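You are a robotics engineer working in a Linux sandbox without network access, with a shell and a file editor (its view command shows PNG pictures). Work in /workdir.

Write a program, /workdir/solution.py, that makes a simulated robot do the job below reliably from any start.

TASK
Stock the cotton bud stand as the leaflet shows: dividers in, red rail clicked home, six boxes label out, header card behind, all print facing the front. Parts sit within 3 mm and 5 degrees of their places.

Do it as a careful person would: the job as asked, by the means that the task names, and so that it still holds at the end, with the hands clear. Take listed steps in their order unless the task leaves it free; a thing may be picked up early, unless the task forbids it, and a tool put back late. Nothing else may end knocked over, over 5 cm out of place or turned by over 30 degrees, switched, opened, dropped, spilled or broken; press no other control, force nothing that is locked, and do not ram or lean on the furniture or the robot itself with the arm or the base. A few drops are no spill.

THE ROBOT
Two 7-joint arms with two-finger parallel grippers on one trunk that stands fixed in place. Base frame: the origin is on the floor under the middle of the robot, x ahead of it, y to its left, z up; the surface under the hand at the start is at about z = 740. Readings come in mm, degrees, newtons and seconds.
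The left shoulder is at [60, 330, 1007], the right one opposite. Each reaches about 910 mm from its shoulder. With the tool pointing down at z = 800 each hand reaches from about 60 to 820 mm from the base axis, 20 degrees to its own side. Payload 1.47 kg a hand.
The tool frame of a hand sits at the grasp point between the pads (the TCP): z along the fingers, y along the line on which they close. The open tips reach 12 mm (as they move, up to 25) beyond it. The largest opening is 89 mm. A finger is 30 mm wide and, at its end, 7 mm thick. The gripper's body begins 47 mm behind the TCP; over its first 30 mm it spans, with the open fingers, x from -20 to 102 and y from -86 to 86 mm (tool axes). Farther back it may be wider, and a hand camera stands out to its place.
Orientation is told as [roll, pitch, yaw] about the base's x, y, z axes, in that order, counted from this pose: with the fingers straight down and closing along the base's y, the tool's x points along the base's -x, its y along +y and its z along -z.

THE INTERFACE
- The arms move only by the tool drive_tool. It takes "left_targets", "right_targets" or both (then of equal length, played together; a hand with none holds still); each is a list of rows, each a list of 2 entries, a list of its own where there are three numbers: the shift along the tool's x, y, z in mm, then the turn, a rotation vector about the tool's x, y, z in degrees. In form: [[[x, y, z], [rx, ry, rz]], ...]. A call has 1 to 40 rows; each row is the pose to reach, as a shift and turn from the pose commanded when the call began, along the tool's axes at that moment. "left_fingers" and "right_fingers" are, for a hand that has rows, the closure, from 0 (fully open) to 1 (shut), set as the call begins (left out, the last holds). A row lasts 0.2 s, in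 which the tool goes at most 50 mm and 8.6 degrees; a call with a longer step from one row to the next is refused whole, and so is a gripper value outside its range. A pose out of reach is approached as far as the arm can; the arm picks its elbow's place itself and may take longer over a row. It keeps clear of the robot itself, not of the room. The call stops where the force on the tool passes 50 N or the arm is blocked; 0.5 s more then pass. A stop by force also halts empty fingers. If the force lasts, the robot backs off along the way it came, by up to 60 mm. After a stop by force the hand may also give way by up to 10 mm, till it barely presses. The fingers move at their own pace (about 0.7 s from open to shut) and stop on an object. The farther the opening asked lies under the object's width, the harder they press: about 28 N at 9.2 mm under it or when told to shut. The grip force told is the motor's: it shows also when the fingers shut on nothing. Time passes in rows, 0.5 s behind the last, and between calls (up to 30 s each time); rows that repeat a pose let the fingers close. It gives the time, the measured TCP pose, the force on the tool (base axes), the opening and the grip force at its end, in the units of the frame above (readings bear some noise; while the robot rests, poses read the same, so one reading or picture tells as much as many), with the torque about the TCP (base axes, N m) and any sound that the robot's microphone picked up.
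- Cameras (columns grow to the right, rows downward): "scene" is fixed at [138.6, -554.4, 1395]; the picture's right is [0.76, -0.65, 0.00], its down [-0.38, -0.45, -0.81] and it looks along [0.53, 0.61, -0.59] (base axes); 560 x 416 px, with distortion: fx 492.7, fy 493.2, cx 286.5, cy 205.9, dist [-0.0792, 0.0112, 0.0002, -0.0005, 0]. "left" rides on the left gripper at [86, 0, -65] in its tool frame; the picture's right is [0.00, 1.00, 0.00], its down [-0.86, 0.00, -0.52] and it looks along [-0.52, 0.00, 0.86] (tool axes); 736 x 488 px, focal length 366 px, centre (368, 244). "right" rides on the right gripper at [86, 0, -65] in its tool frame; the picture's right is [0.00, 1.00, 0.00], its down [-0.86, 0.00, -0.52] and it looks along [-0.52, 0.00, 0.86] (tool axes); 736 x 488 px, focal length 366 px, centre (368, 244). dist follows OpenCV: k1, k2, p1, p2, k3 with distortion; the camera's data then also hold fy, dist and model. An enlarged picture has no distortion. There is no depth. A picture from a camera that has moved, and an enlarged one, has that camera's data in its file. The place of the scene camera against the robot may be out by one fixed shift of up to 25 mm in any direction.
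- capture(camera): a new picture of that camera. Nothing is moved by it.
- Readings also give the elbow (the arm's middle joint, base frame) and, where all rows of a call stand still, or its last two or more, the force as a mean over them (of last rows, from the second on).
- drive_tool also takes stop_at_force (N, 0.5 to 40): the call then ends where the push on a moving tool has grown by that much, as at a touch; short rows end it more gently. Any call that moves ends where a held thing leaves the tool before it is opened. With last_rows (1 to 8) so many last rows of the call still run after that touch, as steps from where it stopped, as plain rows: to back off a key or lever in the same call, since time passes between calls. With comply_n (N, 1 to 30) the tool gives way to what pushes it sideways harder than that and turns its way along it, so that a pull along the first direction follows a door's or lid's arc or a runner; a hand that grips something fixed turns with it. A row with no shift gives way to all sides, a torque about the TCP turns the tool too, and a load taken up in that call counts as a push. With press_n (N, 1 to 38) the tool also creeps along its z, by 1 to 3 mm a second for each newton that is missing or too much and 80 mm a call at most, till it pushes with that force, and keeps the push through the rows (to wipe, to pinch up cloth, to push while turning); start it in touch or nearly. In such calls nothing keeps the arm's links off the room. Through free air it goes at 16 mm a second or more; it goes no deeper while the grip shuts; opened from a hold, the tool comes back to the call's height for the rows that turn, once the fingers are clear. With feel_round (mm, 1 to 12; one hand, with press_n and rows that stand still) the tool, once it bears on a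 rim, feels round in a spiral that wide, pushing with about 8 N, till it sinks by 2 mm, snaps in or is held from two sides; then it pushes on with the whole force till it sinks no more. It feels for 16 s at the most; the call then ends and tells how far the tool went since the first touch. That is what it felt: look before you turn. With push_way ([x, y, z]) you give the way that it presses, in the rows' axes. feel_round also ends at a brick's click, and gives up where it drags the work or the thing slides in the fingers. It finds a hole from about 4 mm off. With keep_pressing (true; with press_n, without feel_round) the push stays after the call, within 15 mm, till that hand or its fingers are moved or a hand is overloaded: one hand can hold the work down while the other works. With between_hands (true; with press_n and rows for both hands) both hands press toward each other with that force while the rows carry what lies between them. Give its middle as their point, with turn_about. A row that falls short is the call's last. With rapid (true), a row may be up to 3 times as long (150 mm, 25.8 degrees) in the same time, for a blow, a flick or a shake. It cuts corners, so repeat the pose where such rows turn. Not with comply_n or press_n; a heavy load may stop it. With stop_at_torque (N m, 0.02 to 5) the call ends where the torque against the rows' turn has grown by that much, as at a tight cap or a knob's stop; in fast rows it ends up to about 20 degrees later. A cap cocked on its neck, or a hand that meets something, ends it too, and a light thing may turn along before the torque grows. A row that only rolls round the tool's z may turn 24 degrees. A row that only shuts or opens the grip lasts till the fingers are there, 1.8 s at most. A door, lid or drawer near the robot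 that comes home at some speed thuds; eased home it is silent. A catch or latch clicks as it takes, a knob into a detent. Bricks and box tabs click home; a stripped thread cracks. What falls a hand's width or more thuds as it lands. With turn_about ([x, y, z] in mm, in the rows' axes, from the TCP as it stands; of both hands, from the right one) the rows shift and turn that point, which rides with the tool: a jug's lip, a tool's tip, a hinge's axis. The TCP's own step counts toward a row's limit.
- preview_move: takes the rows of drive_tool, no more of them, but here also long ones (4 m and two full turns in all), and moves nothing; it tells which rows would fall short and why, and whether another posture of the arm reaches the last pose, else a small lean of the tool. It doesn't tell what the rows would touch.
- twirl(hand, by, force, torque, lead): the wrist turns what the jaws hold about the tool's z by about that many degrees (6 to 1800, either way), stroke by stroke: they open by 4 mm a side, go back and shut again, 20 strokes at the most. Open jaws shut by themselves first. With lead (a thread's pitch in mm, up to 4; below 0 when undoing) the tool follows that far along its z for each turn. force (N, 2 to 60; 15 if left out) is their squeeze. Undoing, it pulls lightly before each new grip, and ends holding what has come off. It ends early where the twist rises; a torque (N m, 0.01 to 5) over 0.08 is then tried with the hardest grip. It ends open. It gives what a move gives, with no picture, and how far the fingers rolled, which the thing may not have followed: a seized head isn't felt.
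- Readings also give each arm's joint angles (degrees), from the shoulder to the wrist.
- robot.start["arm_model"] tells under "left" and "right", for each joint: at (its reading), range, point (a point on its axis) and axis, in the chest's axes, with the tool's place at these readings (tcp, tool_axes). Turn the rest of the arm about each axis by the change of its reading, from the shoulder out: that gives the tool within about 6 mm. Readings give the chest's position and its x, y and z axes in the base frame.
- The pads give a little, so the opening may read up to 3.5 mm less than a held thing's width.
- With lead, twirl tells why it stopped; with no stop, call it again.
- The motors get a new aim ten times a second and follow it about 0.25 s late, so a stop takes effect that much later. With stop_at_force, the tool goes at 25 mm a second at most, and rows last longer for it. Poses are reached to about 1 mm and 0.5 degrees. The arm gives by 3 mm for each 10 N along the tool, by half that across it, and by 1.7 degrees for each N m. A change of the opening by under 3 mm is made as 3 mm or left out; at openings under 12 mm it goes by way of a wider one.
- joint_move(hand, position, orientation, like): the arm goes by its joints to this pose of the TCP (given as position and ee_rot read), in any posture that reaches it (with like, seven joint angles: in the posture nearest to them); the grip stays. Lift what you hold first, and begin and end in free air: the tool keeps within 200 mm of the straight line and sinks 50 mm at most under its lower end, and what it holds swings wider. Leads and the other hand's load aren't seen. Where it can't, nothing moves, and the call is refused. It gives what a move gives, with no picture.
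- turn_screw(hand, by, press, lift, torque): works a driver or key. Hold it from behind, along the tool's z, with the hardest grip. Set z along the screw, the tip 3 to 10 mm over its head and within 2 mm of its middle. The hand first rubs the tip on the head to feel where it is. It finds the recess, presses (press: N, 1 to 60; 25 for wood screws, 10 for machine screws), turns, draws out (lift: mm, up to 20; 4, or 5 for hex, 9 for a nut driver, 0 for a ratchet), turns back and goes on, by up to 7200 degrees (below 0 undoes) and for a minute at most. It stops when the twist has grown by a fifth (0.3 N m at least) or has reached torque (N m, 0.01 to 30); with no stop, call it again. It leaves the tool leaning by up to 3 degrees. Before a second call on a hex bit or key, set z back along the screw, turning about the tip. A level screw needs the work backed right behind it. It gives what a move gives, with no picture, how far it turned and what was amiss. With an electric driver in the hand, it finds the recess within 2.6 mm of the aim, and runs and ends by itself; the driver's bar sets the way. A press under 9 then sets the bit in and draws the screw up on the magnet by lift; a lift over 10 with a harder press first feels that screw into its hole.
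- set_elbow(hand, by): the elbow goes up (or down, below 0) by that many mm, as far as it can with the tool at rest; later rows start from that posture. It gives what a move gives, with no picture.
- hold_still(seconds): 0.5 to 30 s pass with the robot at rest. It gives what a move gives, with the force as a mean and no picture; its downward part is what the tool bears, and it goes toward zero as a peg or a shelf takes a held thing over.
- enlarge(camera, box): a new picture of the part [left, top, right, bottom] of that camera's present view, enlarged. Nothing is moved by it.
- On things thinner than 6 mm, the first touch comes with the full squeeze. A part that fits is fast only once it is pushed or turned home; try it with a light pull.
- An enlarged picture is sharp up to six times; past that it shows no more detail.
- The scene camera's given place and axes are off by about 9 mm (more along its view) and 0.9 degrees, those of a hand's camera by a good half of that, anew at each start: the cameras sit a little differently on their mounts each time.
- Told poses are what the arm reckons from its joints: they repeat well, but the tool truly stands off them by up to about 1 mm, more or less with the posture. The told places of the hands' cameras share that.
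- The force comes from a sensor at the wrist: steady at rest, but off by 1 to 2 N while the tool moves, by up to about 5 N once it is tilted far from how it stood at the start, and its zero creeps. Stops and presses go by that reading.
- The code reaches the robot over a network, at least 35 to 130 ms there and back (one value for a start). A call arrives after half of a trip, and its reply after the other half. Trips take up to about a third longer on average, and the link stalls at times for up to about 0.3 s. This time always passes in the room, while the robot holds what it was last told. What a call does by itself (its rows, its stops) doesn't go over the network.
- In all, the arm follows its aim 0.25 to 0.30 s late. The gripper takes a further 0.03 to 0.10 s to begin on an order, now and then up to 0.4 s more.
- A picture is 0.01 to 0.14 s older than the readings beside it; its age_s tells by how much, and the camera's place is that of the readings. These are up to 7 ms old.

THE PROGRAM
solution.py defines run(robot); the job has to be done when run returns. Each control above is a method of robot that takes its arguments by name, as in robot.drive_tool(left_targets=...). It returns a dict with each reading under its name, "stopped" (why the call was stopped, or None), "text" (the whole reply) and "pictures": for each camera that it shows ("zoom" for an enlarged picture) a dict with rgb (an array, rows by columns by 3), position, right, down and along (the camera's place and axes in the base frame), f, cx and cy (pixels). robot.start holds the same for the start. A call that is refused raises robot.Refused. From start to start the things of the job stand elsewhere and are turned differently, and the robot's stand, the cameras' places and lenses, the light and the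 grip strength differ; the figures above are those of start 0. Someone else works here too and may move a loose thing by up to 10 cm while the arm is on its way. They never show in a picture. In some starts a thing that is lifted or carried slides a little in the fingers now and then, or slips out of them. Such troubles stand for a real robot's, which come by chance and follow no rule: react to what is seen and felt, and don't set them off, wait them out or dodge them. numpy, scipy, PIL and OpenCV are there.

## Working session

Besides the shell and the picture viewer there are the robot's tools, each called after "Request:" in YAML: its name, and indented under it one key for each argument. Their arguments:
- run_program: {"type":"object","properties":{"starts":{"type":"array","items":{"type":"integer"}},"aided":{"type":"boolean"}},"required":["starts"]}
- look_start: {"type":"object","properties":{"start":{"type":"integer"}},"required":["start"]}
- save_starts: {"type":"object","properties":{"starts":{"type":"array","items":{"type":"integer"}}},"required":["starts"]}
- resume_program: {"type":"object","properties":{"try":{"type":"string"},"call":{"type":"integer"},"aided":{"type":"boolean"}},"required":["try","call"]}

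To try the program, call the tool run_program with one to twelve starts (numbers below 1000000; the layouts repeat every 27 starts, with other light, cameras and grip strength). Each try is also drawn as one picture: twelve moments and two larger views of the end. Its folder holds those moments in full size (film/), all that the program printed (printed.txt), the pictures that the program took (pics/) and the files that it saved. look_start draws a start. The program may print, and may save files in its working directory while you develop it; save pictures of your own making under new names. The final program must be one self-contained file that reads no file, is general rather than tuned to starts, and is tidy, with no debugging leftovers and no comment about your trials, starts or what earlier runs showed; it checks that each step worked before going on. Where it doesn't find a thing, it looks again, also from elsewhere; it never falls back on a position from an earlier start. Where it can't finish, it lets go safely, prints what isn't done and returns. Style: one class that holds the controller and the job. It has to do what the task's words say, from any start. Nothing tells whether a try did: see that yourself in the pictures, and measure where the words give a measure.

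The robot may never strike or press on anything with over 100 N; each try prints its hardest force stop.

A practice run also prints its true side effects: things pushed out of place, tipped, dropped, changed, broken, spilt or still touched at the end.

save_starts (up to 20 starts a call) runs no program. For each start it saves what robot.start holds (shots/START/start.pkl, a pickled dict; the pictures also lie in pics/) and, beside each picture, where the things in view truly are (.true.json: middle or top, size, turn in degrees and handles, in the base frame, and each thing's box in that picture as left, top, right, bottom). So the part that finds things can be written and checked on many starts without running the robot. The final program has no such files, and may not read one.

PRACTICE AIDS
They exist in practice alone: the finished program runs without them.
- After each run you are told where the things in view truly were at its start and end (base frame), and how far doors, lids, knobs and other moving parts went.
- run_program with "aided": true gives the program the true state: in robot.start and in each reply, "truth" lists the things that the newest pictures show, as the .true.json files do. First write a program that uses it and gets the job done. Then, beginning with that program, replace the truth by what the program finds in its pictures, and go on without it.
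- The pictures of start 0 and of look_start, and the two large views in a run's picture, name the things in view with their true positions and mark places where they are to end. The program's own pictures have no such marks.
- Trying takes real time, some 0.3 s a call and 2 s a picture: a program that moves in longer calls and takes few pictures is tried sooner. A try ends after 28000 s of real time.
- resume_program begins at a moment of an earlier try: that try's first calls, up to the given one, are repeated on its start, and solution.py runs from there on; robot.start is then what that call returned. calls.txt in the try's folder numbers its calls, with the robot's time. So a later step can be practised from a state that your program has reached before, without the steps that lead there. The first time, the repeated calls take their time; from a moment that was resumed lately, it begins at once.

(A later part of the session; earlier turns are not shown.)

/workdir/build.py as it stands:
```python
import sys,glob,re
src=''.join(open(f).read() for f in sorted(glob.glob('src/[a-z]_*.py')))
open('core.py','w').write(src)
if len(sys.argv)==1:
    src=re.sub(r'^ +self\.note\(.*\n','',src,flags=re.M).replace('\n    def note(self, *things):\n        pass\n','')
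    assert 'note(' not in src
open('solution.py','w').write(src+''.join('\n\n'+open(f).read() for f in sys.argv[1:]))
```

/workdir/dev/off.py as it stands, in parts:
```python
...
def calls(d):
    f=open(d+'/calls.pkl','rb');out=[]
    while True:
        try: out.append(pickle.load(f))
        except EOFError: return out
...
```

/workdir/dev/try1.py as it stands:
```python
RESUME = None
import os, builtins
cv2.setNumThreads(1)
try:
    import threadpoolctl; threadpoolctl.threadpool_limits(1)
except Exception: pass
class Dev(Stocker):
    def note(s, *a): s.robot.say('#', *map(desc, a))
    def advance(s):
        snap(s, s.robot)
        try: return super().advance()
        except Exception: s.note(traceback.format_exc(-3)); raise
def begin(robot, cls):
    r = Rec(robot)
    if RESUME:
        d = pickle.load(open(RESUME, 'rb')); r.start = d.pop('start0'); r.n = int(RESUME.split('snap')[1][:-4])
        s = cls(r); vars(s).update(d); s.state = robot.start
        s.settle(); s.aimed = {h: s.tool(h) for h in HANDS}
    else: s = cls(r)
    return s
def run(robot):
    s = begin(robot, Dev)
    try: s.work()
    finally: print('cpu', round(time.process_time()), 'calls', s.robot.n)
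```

```bash
cd /workdir && export OMP_NUM_THREADS=1 OPENBLAS_NUM_THREADS=1; cat dev/final.py; python - <<'E'
from dev.off import *
C=calls('runs/068_start184')
T=[c[2]['truth'] for c in C[1:] if isinstance(c[2],dict) and c[2].get('truth')][-1]
for t in T[:5]: print(t)
E
grep -n "CARD_Y\|CARD_SEAT" src/a_shapes.py
```

```text
"""python -m dev.final runs... : last true offsets (stand frame) of the parts from their places"""
from dev.off import *
for d in sys.argv[1:]:
    C=calls(d);T=[c[2]['truth'] for c in C[1:] if isinstance(c[2],dict) and c[2].get('truth')]
    if not T: continue
    T=T[-1];st=[t for t in T if 'stand' in t['name']][0];S=shift(*st['centre'][:2],740)@turn(Z,st['yaw']);out=[]
    P=[(sl.kind,carry(sl.place,SHAPES[sl.kind].corners).min(0)/2+carry(sl.place,SHAPES[sl.kind].corners).max(0)/2) for sl in Stocker.places()]
    for kind,p in P:
        c=[(carry(inv(S),t['centre'])-p,t) for t in T if kind in t['name']]
        if not c: out.append('?');continue
        o,t=min(c,key=lambda e:np.linalg.norm(e[0]));out.append(f"{kind[0]}({o[0]:.0f},{o[1]:.0f},{o[2]:.0f}"+(f" t{t['tilt']}" if t['tilt'] else '')+')')
    print(d.split('start')[1],' '.join(out).replace('-0','0'))
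{'name': 'cotton bud stand', 'centre': [689.0, 96.0, 780.0], 'size': [349.0, 161.0, 80.0], 'yaw': -87.0, 'tilt': 0, 'foot_top_z': [740.0, 820.0]}
{'name': 'lane divider', 'centre': [684.0, 153.0, 799.0], 'size': [127.0, 4.0, 105.0], 'yaw': 3.0, 'tilt': 0, 'foot_top_z': [746.0, 851.0]}
{'name': 'lane divider', 'centre': [690.0, 38.0, 798.0], 'size': [127.0, 4.0, 105.0], 'yaw': 3.0, 'tilt': 0, 'foot_top_z': [746.0, 851.0]}
{'name': 'header card', 'centre': [763.0, 99.0, 871.0], 'size': [200.0, 4.0, 190.0], 'yaw': -87.0, 'tilt': 2, 'foot_top_z': [776.0, 966.0]}
{'name': 'new bud box', 'centre': [714.0, 98.0, 844.0], 'size': [107.0, 43.0, 76.0], 'yaw': -86.0, 'tilt': 0, 'foot_top_z': [806.0, 882.0]}
33:DIVIDER_SEAT, RAIL_SEAT, CARD_SEAT = 6.0, 6.0, 36.0
35:GROOVE_Y, CARD_Y = -70.3, 71.3
```

```bash
cd /workdir
cp -r src old/src_068b; python build.py dev/rec.py dev/try1.py
```

```text
(no output)
```

Request:
run_program:
  starts: [187,188,189,190,191,192,193,194,195,196,197,198]
  aided: true

```text
start 187: the program ran to its end; ended at 780 s after 432 calls; force stops 0; side effects: none; picture: runs/069_start187/film.png
truly, at the start (base frame, mm): cotton bud stand middle [624.0, 111.0, 780.0], turned -93.0 degrees; lane divider middle [519.0, 487.0, 798.0], turned -4.0 degrees; lane divider middle [649.0, -315.0, 798.0], turned 18.0 degrees; header card middle [522.0, 528.0, 841.0], turned -4.0 degrees; new bud box middle [533.0, 363.0, 778.0], turned -89.0 degrees; new bud box middle [613.0, 380.0, 778.0], turned 111.0 degrees; new bud box middle [704.0, 364.0, 778.0], turned -102.0 degrees; new bud box middle [521.0, -169.0, 778.0], turned 66.0 degrees; new bud box middle [614.0, -192.0, 778.0], turned -91.0 degrees; new bud box middle [804.0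, -140.0, 778.0], turned 177.0 degrees; price rail middle [458.0, 97.0, 761.0], turned -99.0 degrees; rail rest middle [458.0, 97.0, 747.0], turned -99.0 degrees; divider rest middle [649.0, -315.0, 755.0], turned 18.0 degrees; almond tester middle [520.0, -435.0, 792.0], turned -10.0 degrees; wild fig tester middle [605.0, -425.0, 792.0], turned -78.0 degrees; card rest middle [521.0, 507.0, 755.0], turned -4.0 degrees
truly, at the end (base frame, mm): cotton bud stand middle [624.0, 111.0, 780.0], turned -93.0 degrees; lane divider middle [626.0, 169.0, 799.0], turned -3.0 degrees; lane divider middle [620.0, 54.0, 799.0], turned -3.0 degrees; header card middle [697.0, 109.0, 871.0], turned -93.0 degrees; new bud box middle [654.0, 225.0, 844.0], turned -93.0 degrees; new bud box middle [581.0, 113.0, 796.0], turned -93.0 degrees; new bud box middle [648.0, 110.0, 844.0], turned -93.0 degrees; new bud box middle [573.0, -2.0, 796.0], turned -93.0 degrees; new bud box middle [644.0, -4.0, 844.0], turned -93.0 degrees; new bud box middle [584.0, 228.0, 796.0], turned -93.0 degrees; price rail middle [554.0, 115.0, 762.0], turned -93.0 degrees; almond tester middle [520.0, -435.0, 792.0], turned -10.0 degrees; wild fig tester middle [605.0, -425.0, 792.0], turned -78.0 degrees
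The stand is stocked.
cpu 136 calls 432

start 188: the program ran to its end; ended at 839 s after 461 calls; force stops 0; side effects: none; picture: runs/069_start188/film.png
truly, at the start (base frame, mm): cotton bud stand middle [658.0, 43.0, 780.0], turned -84.0 degrees; lane divider middle [516.0, 419.0, 798.0], turned -4.0 degrees; lane divider middle [612.0, -340.0, 798.0], turned 4.0 degrees; header card middle [519.0, 460.0, 841.0], turned -4.0 degrees; new bud box middle [494.0, 321.0, 778.0], turned -71.0 degrees; new bud box middle [610.0, 316.0, 778.0], turned 99.0 degrees; new bud box middle [720.0, 353.0, 778.0], turned -64.0 degrees; new bud box middle [501.0, -194.0, 778.0], turned 92.0 degrees; new bud box middle [586.0, -222.0, 778.0], turned -114.0 degrees; new bud box middle [751.0, -233.0, 778.0], turned -51.0 degrees; price rail middle [464.0, 64.0, 761.0], turned -105.0 degrees; card rest middle [517.0, 439.0, 755.0], turned -4.0 degrees; rail rest middle [464.0, 64.0, 747.0], turned -105.0 degrees
truly, at the end (base frame, mm): cotton bud stand middle [658.0, 43.0, 780.0], turned -84.0 degrees; lane divider middle [651.0, 100.0, 799.0], turned 6.0 degrees; lane divider middle [664.0, -14.0, 799.0], turned 6.0 degrees; header card middle [728.0, 50.0, 871.0], turned -84.0 degrees; new bud box middle [683.0, 46.0, 844.0], turned -84.0 degrees; new bud box middle [671.0, 159.0, 844.0], turned -84.0 degrees; new bud box middle [626.0, -77.0, 796.0], turned -84.0 degrees; new bud box middle [614.0, 38.0, 796.0], turned -84.0 degrees; new bud box middle [696.0, -69.0, 844.0], turned -84.0 degrees; new bud box middle [601.0, 152.0, 796.0], turned -84.0 degrees; price rail middle [589.0, 35.0, 762.0], turned -84.0 degrees; almond tester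 middle [520.0, -485.0, 792.0], turned -10.0 degrees; card rest middle [517.0, 437.0, 755.0], turned -4.0 degrees
Setback: the box 4 is not where it was.
The stand is stocked.
cpu 103 calls 461

start 189: the program ran to its end; ended at 830 s after 427 calls; force stops 0; side effects: none; picture: runs/069_start189/film.png
truly, at the start (base frame, mm): cotton bud stand middle [636.0, 110.0, 780.0], turned -93.0 degrees; lane divider middle [631.0, 505.0, 798.0], turned -17.0 degrees; lane divider middle [619.0, -329.0, 798.0], turned -3.0 degrees; header card middle [643.0, 544.0, 841.0], turned -17.0 degrees; new bud box middle [482.0, 357.0, 778.0], turned -167.0 degrees; new bud box middle [593.0, 369.0, 778.0], turned 103.0 degrees; new bud box middle [668.0, 378.0, 778.0], turned -84.0 degrees; new bud box middle [518.0, -187.0, 778.0], turned -27.0 degrees; new bud box middle [630.0, -176.0, 778.0], turned 98.0 degrees; new bud box middle [814.0, -159.0, 778.0], turned -120.0 degrees; price rail middle [463.0, 114.0, 761.0], turned -82.0 degrees; rail rest middle [463.0, 114.0, 747.0], turned -82.0 degrees
truly, at the end (base frame, mm): cotton bud stand middle [636.0, 110.0, 780.0], turned -93.0 degrees; lane divider middle [637.0, 168.0, 799.0], turned -3.0 degrees; lane divider middle [633.0, 53.0, 799.0], turned -3.0 degrees; header card middle [707.0, 107.0, 871.0], turned -93.0 degrees; new bud box middle [666.0, 224.0, 844.0], turned -93.0 degrees; new bud box middle [596.0, 227.0, 796.0], turned -93.0 degrees; new bud box middle [662.0, 110.0, 844.0], turned -93.0 degrees; new bud box middle [656.0, -5.0, 844.0], turned -93.0 degrees; new bud box middle [591.0, 114.0, 796.0], turned -93.0 degrees; new bud box middle [588.0, -1.0, 796.0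], turned -93.0 degrees; price rail middle [566.0, 114.0, 762.0], turned -93.0 degrees; almond tester middle [520.0, -435.0, 792.0], turned -10.0 degrees; wild fig tester middle [605.0, -425.0, 792.0], turned -78.0 degrees
The stand is stocked.
cpu 121 calls 427

start 190: the program ran to its end; ended at 751 s after 415 calls; force stops 0; side effects: none; picture: runs/069_start190/film.png
truly, at the start (base frame, mm): cotton bud stand middle [671.0, 47.0, 780.0], turned -84.0 degrees; lane divider middle [714.0, 463.0, 798.0], turned 21.0 degrees; lane divider middle [589.0, -339.0, 798.0], turned -13.0 degrees; header card middle [699.0, 501.0, 841.0], turned 21.0 degrees; new bud box middle [435.0, 305.0, 778.0], turned -82.0 degrees; new bud box middle [515.0, 301.0, 778.0], turned 92.0 degrees; new bud box middle [640.0, 325.0, 778.0], turned -79.0 degrees; new bud box middle [441.0, -208.0, 778.0], turned 80.0 degrees; new bud box middle [627.0, -224.0, 778.0], turned -86.0 degrees; new bud box middle [735.0, -262.0, 778.0], turned -59.0 degrees; price rail middle [465.0, 49.0, 761.0], turned -75.0 degrees; divider rest middle [589.0, -339.0, 755.0], turned -13.0 degrees; rail rest middle [465.0, 49.0, 747.0], turned -75.0 degrees; almond tester middle [520.0, -485.0, 792.0], turned -10.0 degrees; wild fig tester middle [605.0, -475.0, 792.0], turned -78.0 degrees; olive leaf tester middle [690.0, -485.0, 792.0], turned -110.0 degrees
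truly, at the end (base frame, mm): cotton bud stand middle [671.0, 47.0, 780.0], turned -84.0 degrees; lane divider middle [663.0, 103.0, 799.0], turned 6.0 degrees; lane divider middle [675.0, -10.0, 799.0], turned 6.0 degrees; header card middle [740.0, 54.0, 871.0], turned -84.0 degrees; new bud box middle [695.0, 50.0, 844.0], turned -84.0 degrees; new bud box middle [614.0, 156.0, 796.0], turned -84.0 degrees; new bud box middle [683.0, 164.0, 844.0], turned -84.0 degrees; new bud box middle [638.0, -73.0, 796.0], turned -84.0 degrees; new bud box middle [708.0, -65.0, 844.0], turned -84.0 degrees; new bud box middle [625.0, 41.0, 796.0], turned -84.0 degrees; price rail middle [601.0, 39.0, 762.0], turned -84.0 degrees; almond tester middle [520.0, -485.0, 792.0], turned -10.0 degrees; divider rest middle [589.0, -339.0, 755.0], turned -13.0 degrees
The stand is stocked.
cpu 89 calls 415

start 191: the program ran to its end; ended at 846 s after 478 calls; force stops 0; side effects: none; picture: runs/069_start191/film.png
truly, at the start (base frame, mm): cotton bud stand middle [692.0, 91.0, 780.0], turned -96.0 degrees; lane divider middle [593.0, 492.0, 798.0], turned -14.0 degrees; lane divider middle [631.0, -330.0, 798.0], turned -21.0 degrees; header card middle [602.0, 532.0, 841.0], turned -14.0 degrees; new bud box middle [428.0, 302.0, 778.0], turned -77.0 degrees; new bud box middle [609.0, 367.0, 778.0], turned 101.0 degrees; new bud box middle [753.0, 352.0, 778.0], turned -95.0 degrees; new bud box middle [454.0, -168.0, 778.0], turned 84.0 degrees; new bud box middle [564.0, -189.0, 778.0], turned -127.0 degrees; new bud box middle [685.0, -173.0, 778.0], turned -139.0 degrees; price rail middle [527.0, 101.0, 761.0], turned -84.0 degrees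; rail rest middle [527.0, 101.0, 747.0], turned -84.0 degrees; almond tester middle [520.0, -435.0, 792.0], turned -10.0 degrees; card rest middle [598.0, 512.0, 755.0], turned -14.0 degrees
truly, at the end (base frame, mm): cotton bud stand middle [675.0, 88.0, 780.0], turned -89.0 degrees; lane divider middle [673.0, 146.0, 799.0], turned 1.0 degrees; lane divider middle [674.0, 31.0, 799.0], turned 1.0 degrees; header card middle [746.0, 90.0, 871.0], turned -89.0 degrees; new bud box middle [700.0, 90.0, 844.0], turned -89.0 degrees; new bud box middle [628.0, 204.0, 796.0], turned -89.0 degrees; new bud box middle [698.0, 204.0, 844.0], turned -89.0 degrees; new bud box middle [633.0, -26.0, 796.0], turned -89.0 degrees; new bud box middle [631.0, 89.0, 796.0], turned -89.0 degrees; new bud box middle [701.0, -26.0, 844.0], turned -90.0 degrees; price rail middle [605.0, 88.0, 762.0], turned -89.0 degrees; almond tester middle [520.0, -435.0, 792.0], turned -10.0 degrees; wild fig tester middle [605.0, -425.0, 792.0], turned -78.0 degrees
Setback: the left divider is not where it was.
The stand is stocked.
cpu 97 calls 478

start 192: the program ran to its end; ended at 976 s after 483 calls; force stops 0; side effects: none; picture: runs/069_start192/film.png
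truly, at the start (base frame, mm): cotton bud stand middle [633.0, -50.0, 780.0], turned -89.0 degrees; lane divider middle [685.0, 366.0, 798.0], turned 16.0 degrees; lane divider middle [742.0, -439.0, 798.0], turned -30.0 degrees; header card middle [674.0, 405.0, 841.0], turned 16.0 degrees; new bud box middle [476.0, 215.0, 778.0], turned -83.0 degrees; new bud box middle [563.0, 227.0, 778.0], turned 72.0 degrees; new bud box middle [800.0, 216.0, 778.0], turned 31.0 degrees; new bud box middle [503.0, -302.0, 778.0], turned 64.0 degrees; new bud box middle [606.0, -354.0, 778.0], turned -86.0 degrees; new bud box middle [695.0, -299.0, 778.0], turned -109.0 degrees; price rail middle [459.0, -37.0, 761.0], turned -81.0 degrees; rail rest middle [459.0, -37.0, 747.0], turned -81.0 degrees
truly, at the end (base frame, mm): cotton bud stand middle [633.0, -50.0, 780.0], turned -89.0 degrees; lane divider middle [630.0, 7.0, 798.0], turned 1.0 degrees; lane divider middle [633.0, -108.0, 799.0], turned 1.0 degrees; header card middle [702.0, -49.0, 871.0], turned -89.0 degrees; new bud box middle [656.0, 65.0, 844.0], turned -89.0 degrees; new bud box middle [588.0, -51.0, 796.0], turned -89.0 degrees; new bud box middle [589.0, -165.0, 796.0], turned -89.0 degrees; new bud box middle [586.0, 64.0, 796.0], turned -90.0 degrees; new bud box middle [659.0, -50.0, 844.0], turned -89.0 degrees; new bud box middle [661.0, -165.0, 844.0], turned -89.0 degrees; price rail middle [563.0, -52.0, 762.0], turned -89.0 degrees
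Setback: not all boxes are to be seen.
Setback: the left divider is not where it was.
The stand is stocked.
cpu 196 calls 483

start 193: the program ran to its end; ended at 909 s after 488 calls; force stops 0; side effects: none; picture: runs/069_start193/film.png
truly, at the start (base frame, mm): cotton bud stand middle [679.0, 33.0, 780.0], turned -93.0 degrees; lane divider middle [745.0, 455.0, 798.0], turned 26.0 degrees; lane divider middle [595.0, -375.0, 798.0], turned 17.0 degrees; header card middle [727.0, 491.0, 841.0], turned 26.0 degrees; new bud box middle [518.0, 348.0, 778.0], turned -131.0 degrees; new bud box middle [613.0, 289.0, 778.0], turned 90.0 degrees; new bud box middle [771.0, 316.0, 778.0], turned -94.0 degrees; new bud box middle [470.0, -210.0, 778.0], turned 62.0 degrees; new bud box middle [586.0, -235.0, 778.0], turned -81.0 degrees; new bud box middle [739.0, -227.0, 778.0], turned -72.0 degrees; price rail middle [517.0, 72.0, 761.0], turned -80.0 degrees; rail rest middle [517.0, 72.0, 747.0], turned -80.0 degrees; divider rest middle [595.0, -375.0, 755.0], turned 17.0 degrees; almond tester middle [520.0, -485.0, 792.0], turned -10.0 degrees; wild fig tester middle [605.0, -475.0, 792.0], turned -78.0 degrees
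truly, at the end (base frame, mm): cotton bud stand middle [671.0, 32.0, 780.0], turned -90.0 degrees; lane divider middle [670.0, 90.0, 799.0], turned 0.0 degrees; lane divider middle [669.0, -26.0, 798.0], turned 0.0 degrees; header card middle [744.0, 31.0, 871.0], turned -90.0 degrees; new bud box middle [696.0, 32.0, 844.0], turned -90.0 degrees; new bud box middle [695.0, 147.0, 844.0], turned -90.0 degrees; new bud box middle [626.0, -83.0, 796.0], turned -90.0 degrees; new bud box middle [625.0, 147.0, 796.0], turned -90.0 degrees; new bud box middle [696.0, -83.0, 844.0], turned -90.0 degrees; new bud box middle [625.0, 31.0, 796.0], turned -90.0 degrees; price rail middle [601.0, 32.0, 762.0], turned -90.0 degrees; almond tester middle [520.0, -485.0, 792.0], turned -10.0 degrees
Setback: not all boxes are to be seen.
Setback: the box 6 is not where it was.
The stand is stocked.
cpu 134 calls 488

start 194: the program ran to its end; ended at 981 s after 511 calls; force stops 0; side effects: none; picture: runs/069_start194/film.png
truly, at the start (base frame, mm): cotton bud stand middle [655.0, 134.0, 780.0], turned -95.0 degrees; lane divider middle [649.0, 548.0, 798.0], turned -4.0 degrees; lane divider middle [725.0, -267.0, 798.0], turned -20.0 degrees; header card middle [652.0, 588.0, 841.0], turned -4.0 degrees; new bud box middle [526.0, 424.0, 778.0], turned -106.0 degrees; new bud box middle [619.0, 440.0, 778.0], turned 65.0 degrees; new bud box middle [802.0, 391.0, 778.0], turned -85.0 degrees; new bud box middle [477.0, -121.0, 778.0], turned 59.0 degrees; new bud box middle [615.0, -123.0, 778.0], turned -106.0 degrees; new bud box middle [709.0, -141.0, 778.0], turned -68.0 degrees; price rail middle [517.0, 140.0, 761.0], turned -89.0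 degrees; almond tester middle [520.0, -385.0, 792.0], turned -10.0 degrees; rail rest middle [517.0, 140.0, 747.0], turned -89.0 degrees; wild fig tester middle [605.0, -375.0, 792.0], turned -78.0 degrees; divider rest middle [725.0, -267.0, 755.0], turned -20.0 degrees; olive leaf tester middle [690.0, -385.0, 792.0], turned -110.0 degrees
truly, at the end (base frame, mm): cotton bud stand middle [655.0, 134.0, 780.0], turned -95.0 degrees; lane divider middle [658.0, 192.0, 799.0], turned -5.0 degrees; lane divider middle [648.0, 77.0, 799.0], turned -5.0 degrees; header card middle [728.0, 128.0, 871.0], turned -95.0 degrees; new bud box middle [679.0, 133.0, 844.0], turned -95.0 degrees; new bud box middle [690.0, 246.0, 844.0], turned -95.0 degrees; new bud box middle [599.0, 24.0, 796.0], turned -95.0 degrees; new bud box middle [621.0, 252.0, 796.0], turned -96.0 degrees; new bud box middle [611.0, 138.0, 796.0], turned -95.0 degrees; new bud box middle [669.0, 17.0, 844.0], turned -95.0 degrees; price rail middle [585.0, 141.0, 762.0], turned -95.0 degrees; almond tester middle [520.0, -385.0, 792.0], turned -10.0 degrees; wild fig tester middle [605.0, -375.0, 792.0], turned -78.0 degrees; almond ticket middle [480.0, -535.0, 771.0], turned -90.0 degrees
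Setback: the box 1 slipped out of the fingers.
The stand is stocked.
cpu 123 calls 511

start 195: the program ran to its end; ended at 912 s after 455 calls; force stops 0; side effects: none; picture: runs/069_start195/film.png
truly, at the start (base frame, mm): cotton bud stand middle [656.0, 108.0, 780.0], turned -97.0 degrees; lane divider middle [524.0, 493.0, 798.0], turned 13.0 degrees; lane divider middle [484.0, -268.0, 798.0], turned 10.0 degrees; header card middle [514.0, 533.0, 841.0], turned 13.0 degrees; new bud box middle [438.0, 358.0, 778.0], turned -96.0 degrees; new bud box middle [521.0, 367.0, 778.0], turned 97.0 degrees; new bud box middle [832.0, 336.0, 778.0], turned -93.0 degrees; new bud box middle [461.0, -156.0, 778.0], turned -162.0 degrees; new bud box middle [615.0, -173.0, 778.0], turned -93.0 degrees; new bud box middle [713.0, -176.0, 778.0], turned 129.0 degrees; price rail middle [494.0, 82.0, 761.0], turned -83.0 degrees; rail rest middle [494.0, 82.0, 747.0], turned -83.0 degrees; divider rest middle [484.0, -268.0, 755.0], turned 10.0 degrees
truly, at the end (base frame, mm): cotton bud stand middle [653.0, 107.0, 780.0], turned -96.0 degrees; lane divider middle [657.0, 164.0, 799.0], turned -6.0 degrees; lane divider middle [646.0, 51.0, 799.0], turned -6.0 degrees; header card middle [723.0, 100.0, 871.0], turned -96.0 degrees; new bud box middle [678.0, 104.0, 844.0], turned -96.0 degrees; new bud box middle [690.0, 219.0, 844.0], turned -96.0 degrees; new bud box middle [598.0, -2.0, 796.0], turned -96.0 degrees; new bud box middle [666.0, -10.0, 844.0], turned -96.0 degrees; new bud box middle [608.0, 112.0, 796.0], turned -96.0 degrees; new bud box middle [620.0, 226.0, 796.0], turned -96.0 degrees; price rail middle [583.0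, 115.0, 762.0], turned -96.0 degrees; almond tester middle [520.0, -435.0, 792.0], turned -10.0 degrees; divider rest middle [484.0, -268.0, 755.0], turned 10.0 degrees; wild fig tester middle [605.0, -425.0, 792.0], turned -78.0 degrees
Setback: the left hand did not get through.
The stand is stocked.
cpu 186 calls 455

start 196: the program ran to its end; ended at 767 s after 423 calls; force stops 0; side effects: none; picture: runs/069_start196/film.png
truly, at the start (base frame, mm): cotton bud stand middle [655.0, 116.0, 780.0], turned -88.0 degrees; lane divider middle [552.0, 482.0, 798.0], turned -12.0 degrees; lane divider middle [544.0, -294.0, 798.0], turned -15.0 degrees; header card middle [560.0, 521.0, 841.0], turned -12.0 degrees; new bud box middle [502.0, 355.0, 778.0], turned -177.0 degrees; new bud box middle [614.0, 368.0, 778.0], turned 96.0 degrees; new bud box middle [705.0, 371.0, 778.0], turned -82.0 degrees; new bud box middle [528.0, -150.0, 778.0], turned 72.0 degrees; new bud box middle [625.0, -179.0, 778.0], turned -98.0 degrees; new bud box middle [721.0, -192.0, 778.0], turned -110.0 degrees; price rail middle [475.0, 104.0, 761.0], turned -80.0 degrees; almond ticket middle [480.0, -585.0, 771.0], turned -90.0 degrees; wild fig ticket middle [480.0, -660.0, 771.0], turned -90.0 degrees; almond tester middle [520.0, -435.0, 792.0], turned -10.0 degrees; ticket rest middle [480.0, -660.0, 751.0], turned -90.0 degrees; rail rest middle [475.0, 104.0, 747.0], turned -80.0 degrees
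truly, at the end (base frame, mm): cotton bud stand middle [655.0, 116.0, 780.0], turned -88.0 degrees; lane divider middle [651.0, 174.0, 799.0], turned 2.0 degrees; lane divider middle [656.0, 59.0, 799.0], turned 2.0 degrees; header card middle [724.0, 119.0, 871.0], turned -88.0 degrees; new bud box middle [676.0, 233.0, 844.0], turned -88.0 degrees; new bud box middle [683.0, 2.0, 844.0], turned -88.0 degrees; new bud box middle [680.0, 117.0, 844.0], turned -88.0 degrees; new bud box middle [606.0, 228.0, 796.0], turned -88.0 degrees; new bud box middle [615.0, 1.0, 796.0], turned -88.0 degrees; new bud box middle [612.0, 115.0, 796.0], turned -88.0 degrees; price rail middle [585.0, 114.0, 762.0], turned -88.0 degrees; almond tester middle [520.0, -435.0, 792.0], turned -10.0 degrees; divider rest middle [544.0, -294.0, 755.0], turned -16.0 degrees; wild fig tester middle [605.0, -425.0, 792.0], turned -78.0 degrees
The stand is stocked.
cpu 103 calls 423

start 197: the program ran to its end; ended at 796 s after 433 calls; force stops 0; side effects: none; picture: runs/069_start197/film.png
truly, at the start (base frame, mm): cotton bud stand middle [716.0, 98.0, 780.0], turned -89.0 degrees; lane divider middle [645.0, 498.0, 798.0], turned 4.0 degrees; lane divider middle [743.0, -321.0, 798.0], turned 30.0 degrees; header card middle [643.0, 538.0, 841.0], turned 4.0 degrees; new bud box middle [541.0, 351.0, 778.0], turned 114.0 degrees; new bud box middle [643.0, 353.0, 778.0], turned 80.0 degrees; new bud box middle [751.0, 372.0, 778.0], turned -87.0 degrees; new bud box middle [520.0, -152.0, 778.0], turned 160.0 degrees; new bud box middle [667.0, -183.0, 778.0], turned -101.0 degrees; new bud box middle [852.0, -160.0, 778.0], turned -115.0 degrees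; price rail middle [546.0, 94.0, 761.0], turned -98.0 degrees; rail rest middle [546.0, 94.0, 747.0], turned -98.0 degrees; card rest middle [644.0, 518.0, 755.0], turned 4.0 degrees; almond tester middle [570.0, -435.0, 792.0], turned -10.0 degrees; divider rest middle [743.0, -321.0, 755.0], turned 30.0 degrees; wild fig tester middle [655.0, -425.0, 792.0], turned -78.0 degrees
truly, at the end (base frame, mm): cotton bud stand middle [701.0, 95.0, 780.0], turned -84.0 degrees; lane divider middle [693.0, 152.0, 798.0], turned 6.0 degrees; lane divider middle [705.0, 38.0, 799.0], turned 6.0 degrees; header card middle [771.0, 102.0, 871.0], turned -84.0 degrees; new bud box middle [739.0, -17.0, 844.0], turned -84.0 degrees; new bud box middle [712.0, 212.0, 844.0], turned -84.0 degrees; new bud box middle [727.0, 98.0, 844.0], turned -84.0 degrees; new bud box middle [645.0, 203.0, 796.0], turned -83.0 degrees; new bud box middle [658.0, 90.0, 796.0], turned -84.0 degrees; new bud box middle [670.0, -24.0, 796.0], turned -84.0 degrees; price rail middle [632.0, 87.0, 762.0], turned -84.0 degrees; almond tester middle [570.0, -435.0, 792.0], turned -10.0 degrees
The stand is stocked.
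cpu 97 calls 433

start 198: the program ran to its end; ended at 924 s after 510 calls; force stops 0; side effects: none; picture: runs/069_start198/film.png
truly, at the start (base frame, mm): cotton bud stand middle [686.0, 44.0, 780.0], turned -88.0 degrees; lane divider middle [737.0, 434.0, 798.0], turned 3.0 degrees; lane divider middle [610.0, -355.0, 798.0], turned -12.0 degrees; header card middle [735.0, 474.0, 841.0], turned 3.0 degrees; new bud box middle [547.0, 346.0, 778.0], turned -90.0 degrees; new bud box middle [617.0, 316.0, 778.0], turned 92.0 degrees; new bud box middle [774.0, 312.0, 778.0], turned -81.0 degrees; new bud box middle [482.0, -251.0, 778.0], turned 95.0 degrees; new bud box middle [619.0, -223.0, 778.0], turned -91.0 degrees; new bud box middle [773.0, -283.0, 778.0], turned -8.0 degrees; price rail middle [476.0, 50.0, 761.0], turned -96.0 degrees; rail rest middle [476.0, 50.0, 747.0], turned -96.0 degrees
truly, at the end (base frame, mm): cotton bud stand middle [683.0, 43.0, 780.0], turned -87.0 degrees; lane divider middle [679.0, 100.0, 799.0], turned 3.0 degrees; lane divider middle [685.0, -14.0, 799.0], turned 3.0 degrees; header card middle [752.0, 48.0, 871.0], turned -87.0 degrees; new bud box middle [708.0, 45.0, 844.0], turned -87.0 degrees; new bud box middle [701.0, 159.0, 844.0], turned -87.0 degrees; new bud box middle [648.0, -74.0, 796.0], turned -87.0 degrees; new bud box middle [640.0, 42.0, 796.0], turned -87.0 degrees; new bud box middle [714.0, -70.0, 844.0], turned -86.0 degrees; new bud box middle [634.0, 154.0, 796.0], turned -87.0 degrees; price rail middle [613.0, 39.0, 762.0], turned -87.0 degrees; almond tester middle [520.0, -485.0, 792.0], turned -10.0 degrees
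Setback: the box 3 is not where it was.
The stand is stocked.
cpu 122 calls 510
```

```bash
cd /workdir && python build.py && python dev/lint.py; awk 'length>120' solution.py | wc -l; wc -l solution.py; grep -n "open(\|pickle\|truth" solution.py | head; diff -rq src old/src_068b
```

```text
unused run
unused method __init__
undefined set()
fit long 56
places long 46
fields never read set()
2319 lines
0
2318 solution.py
```

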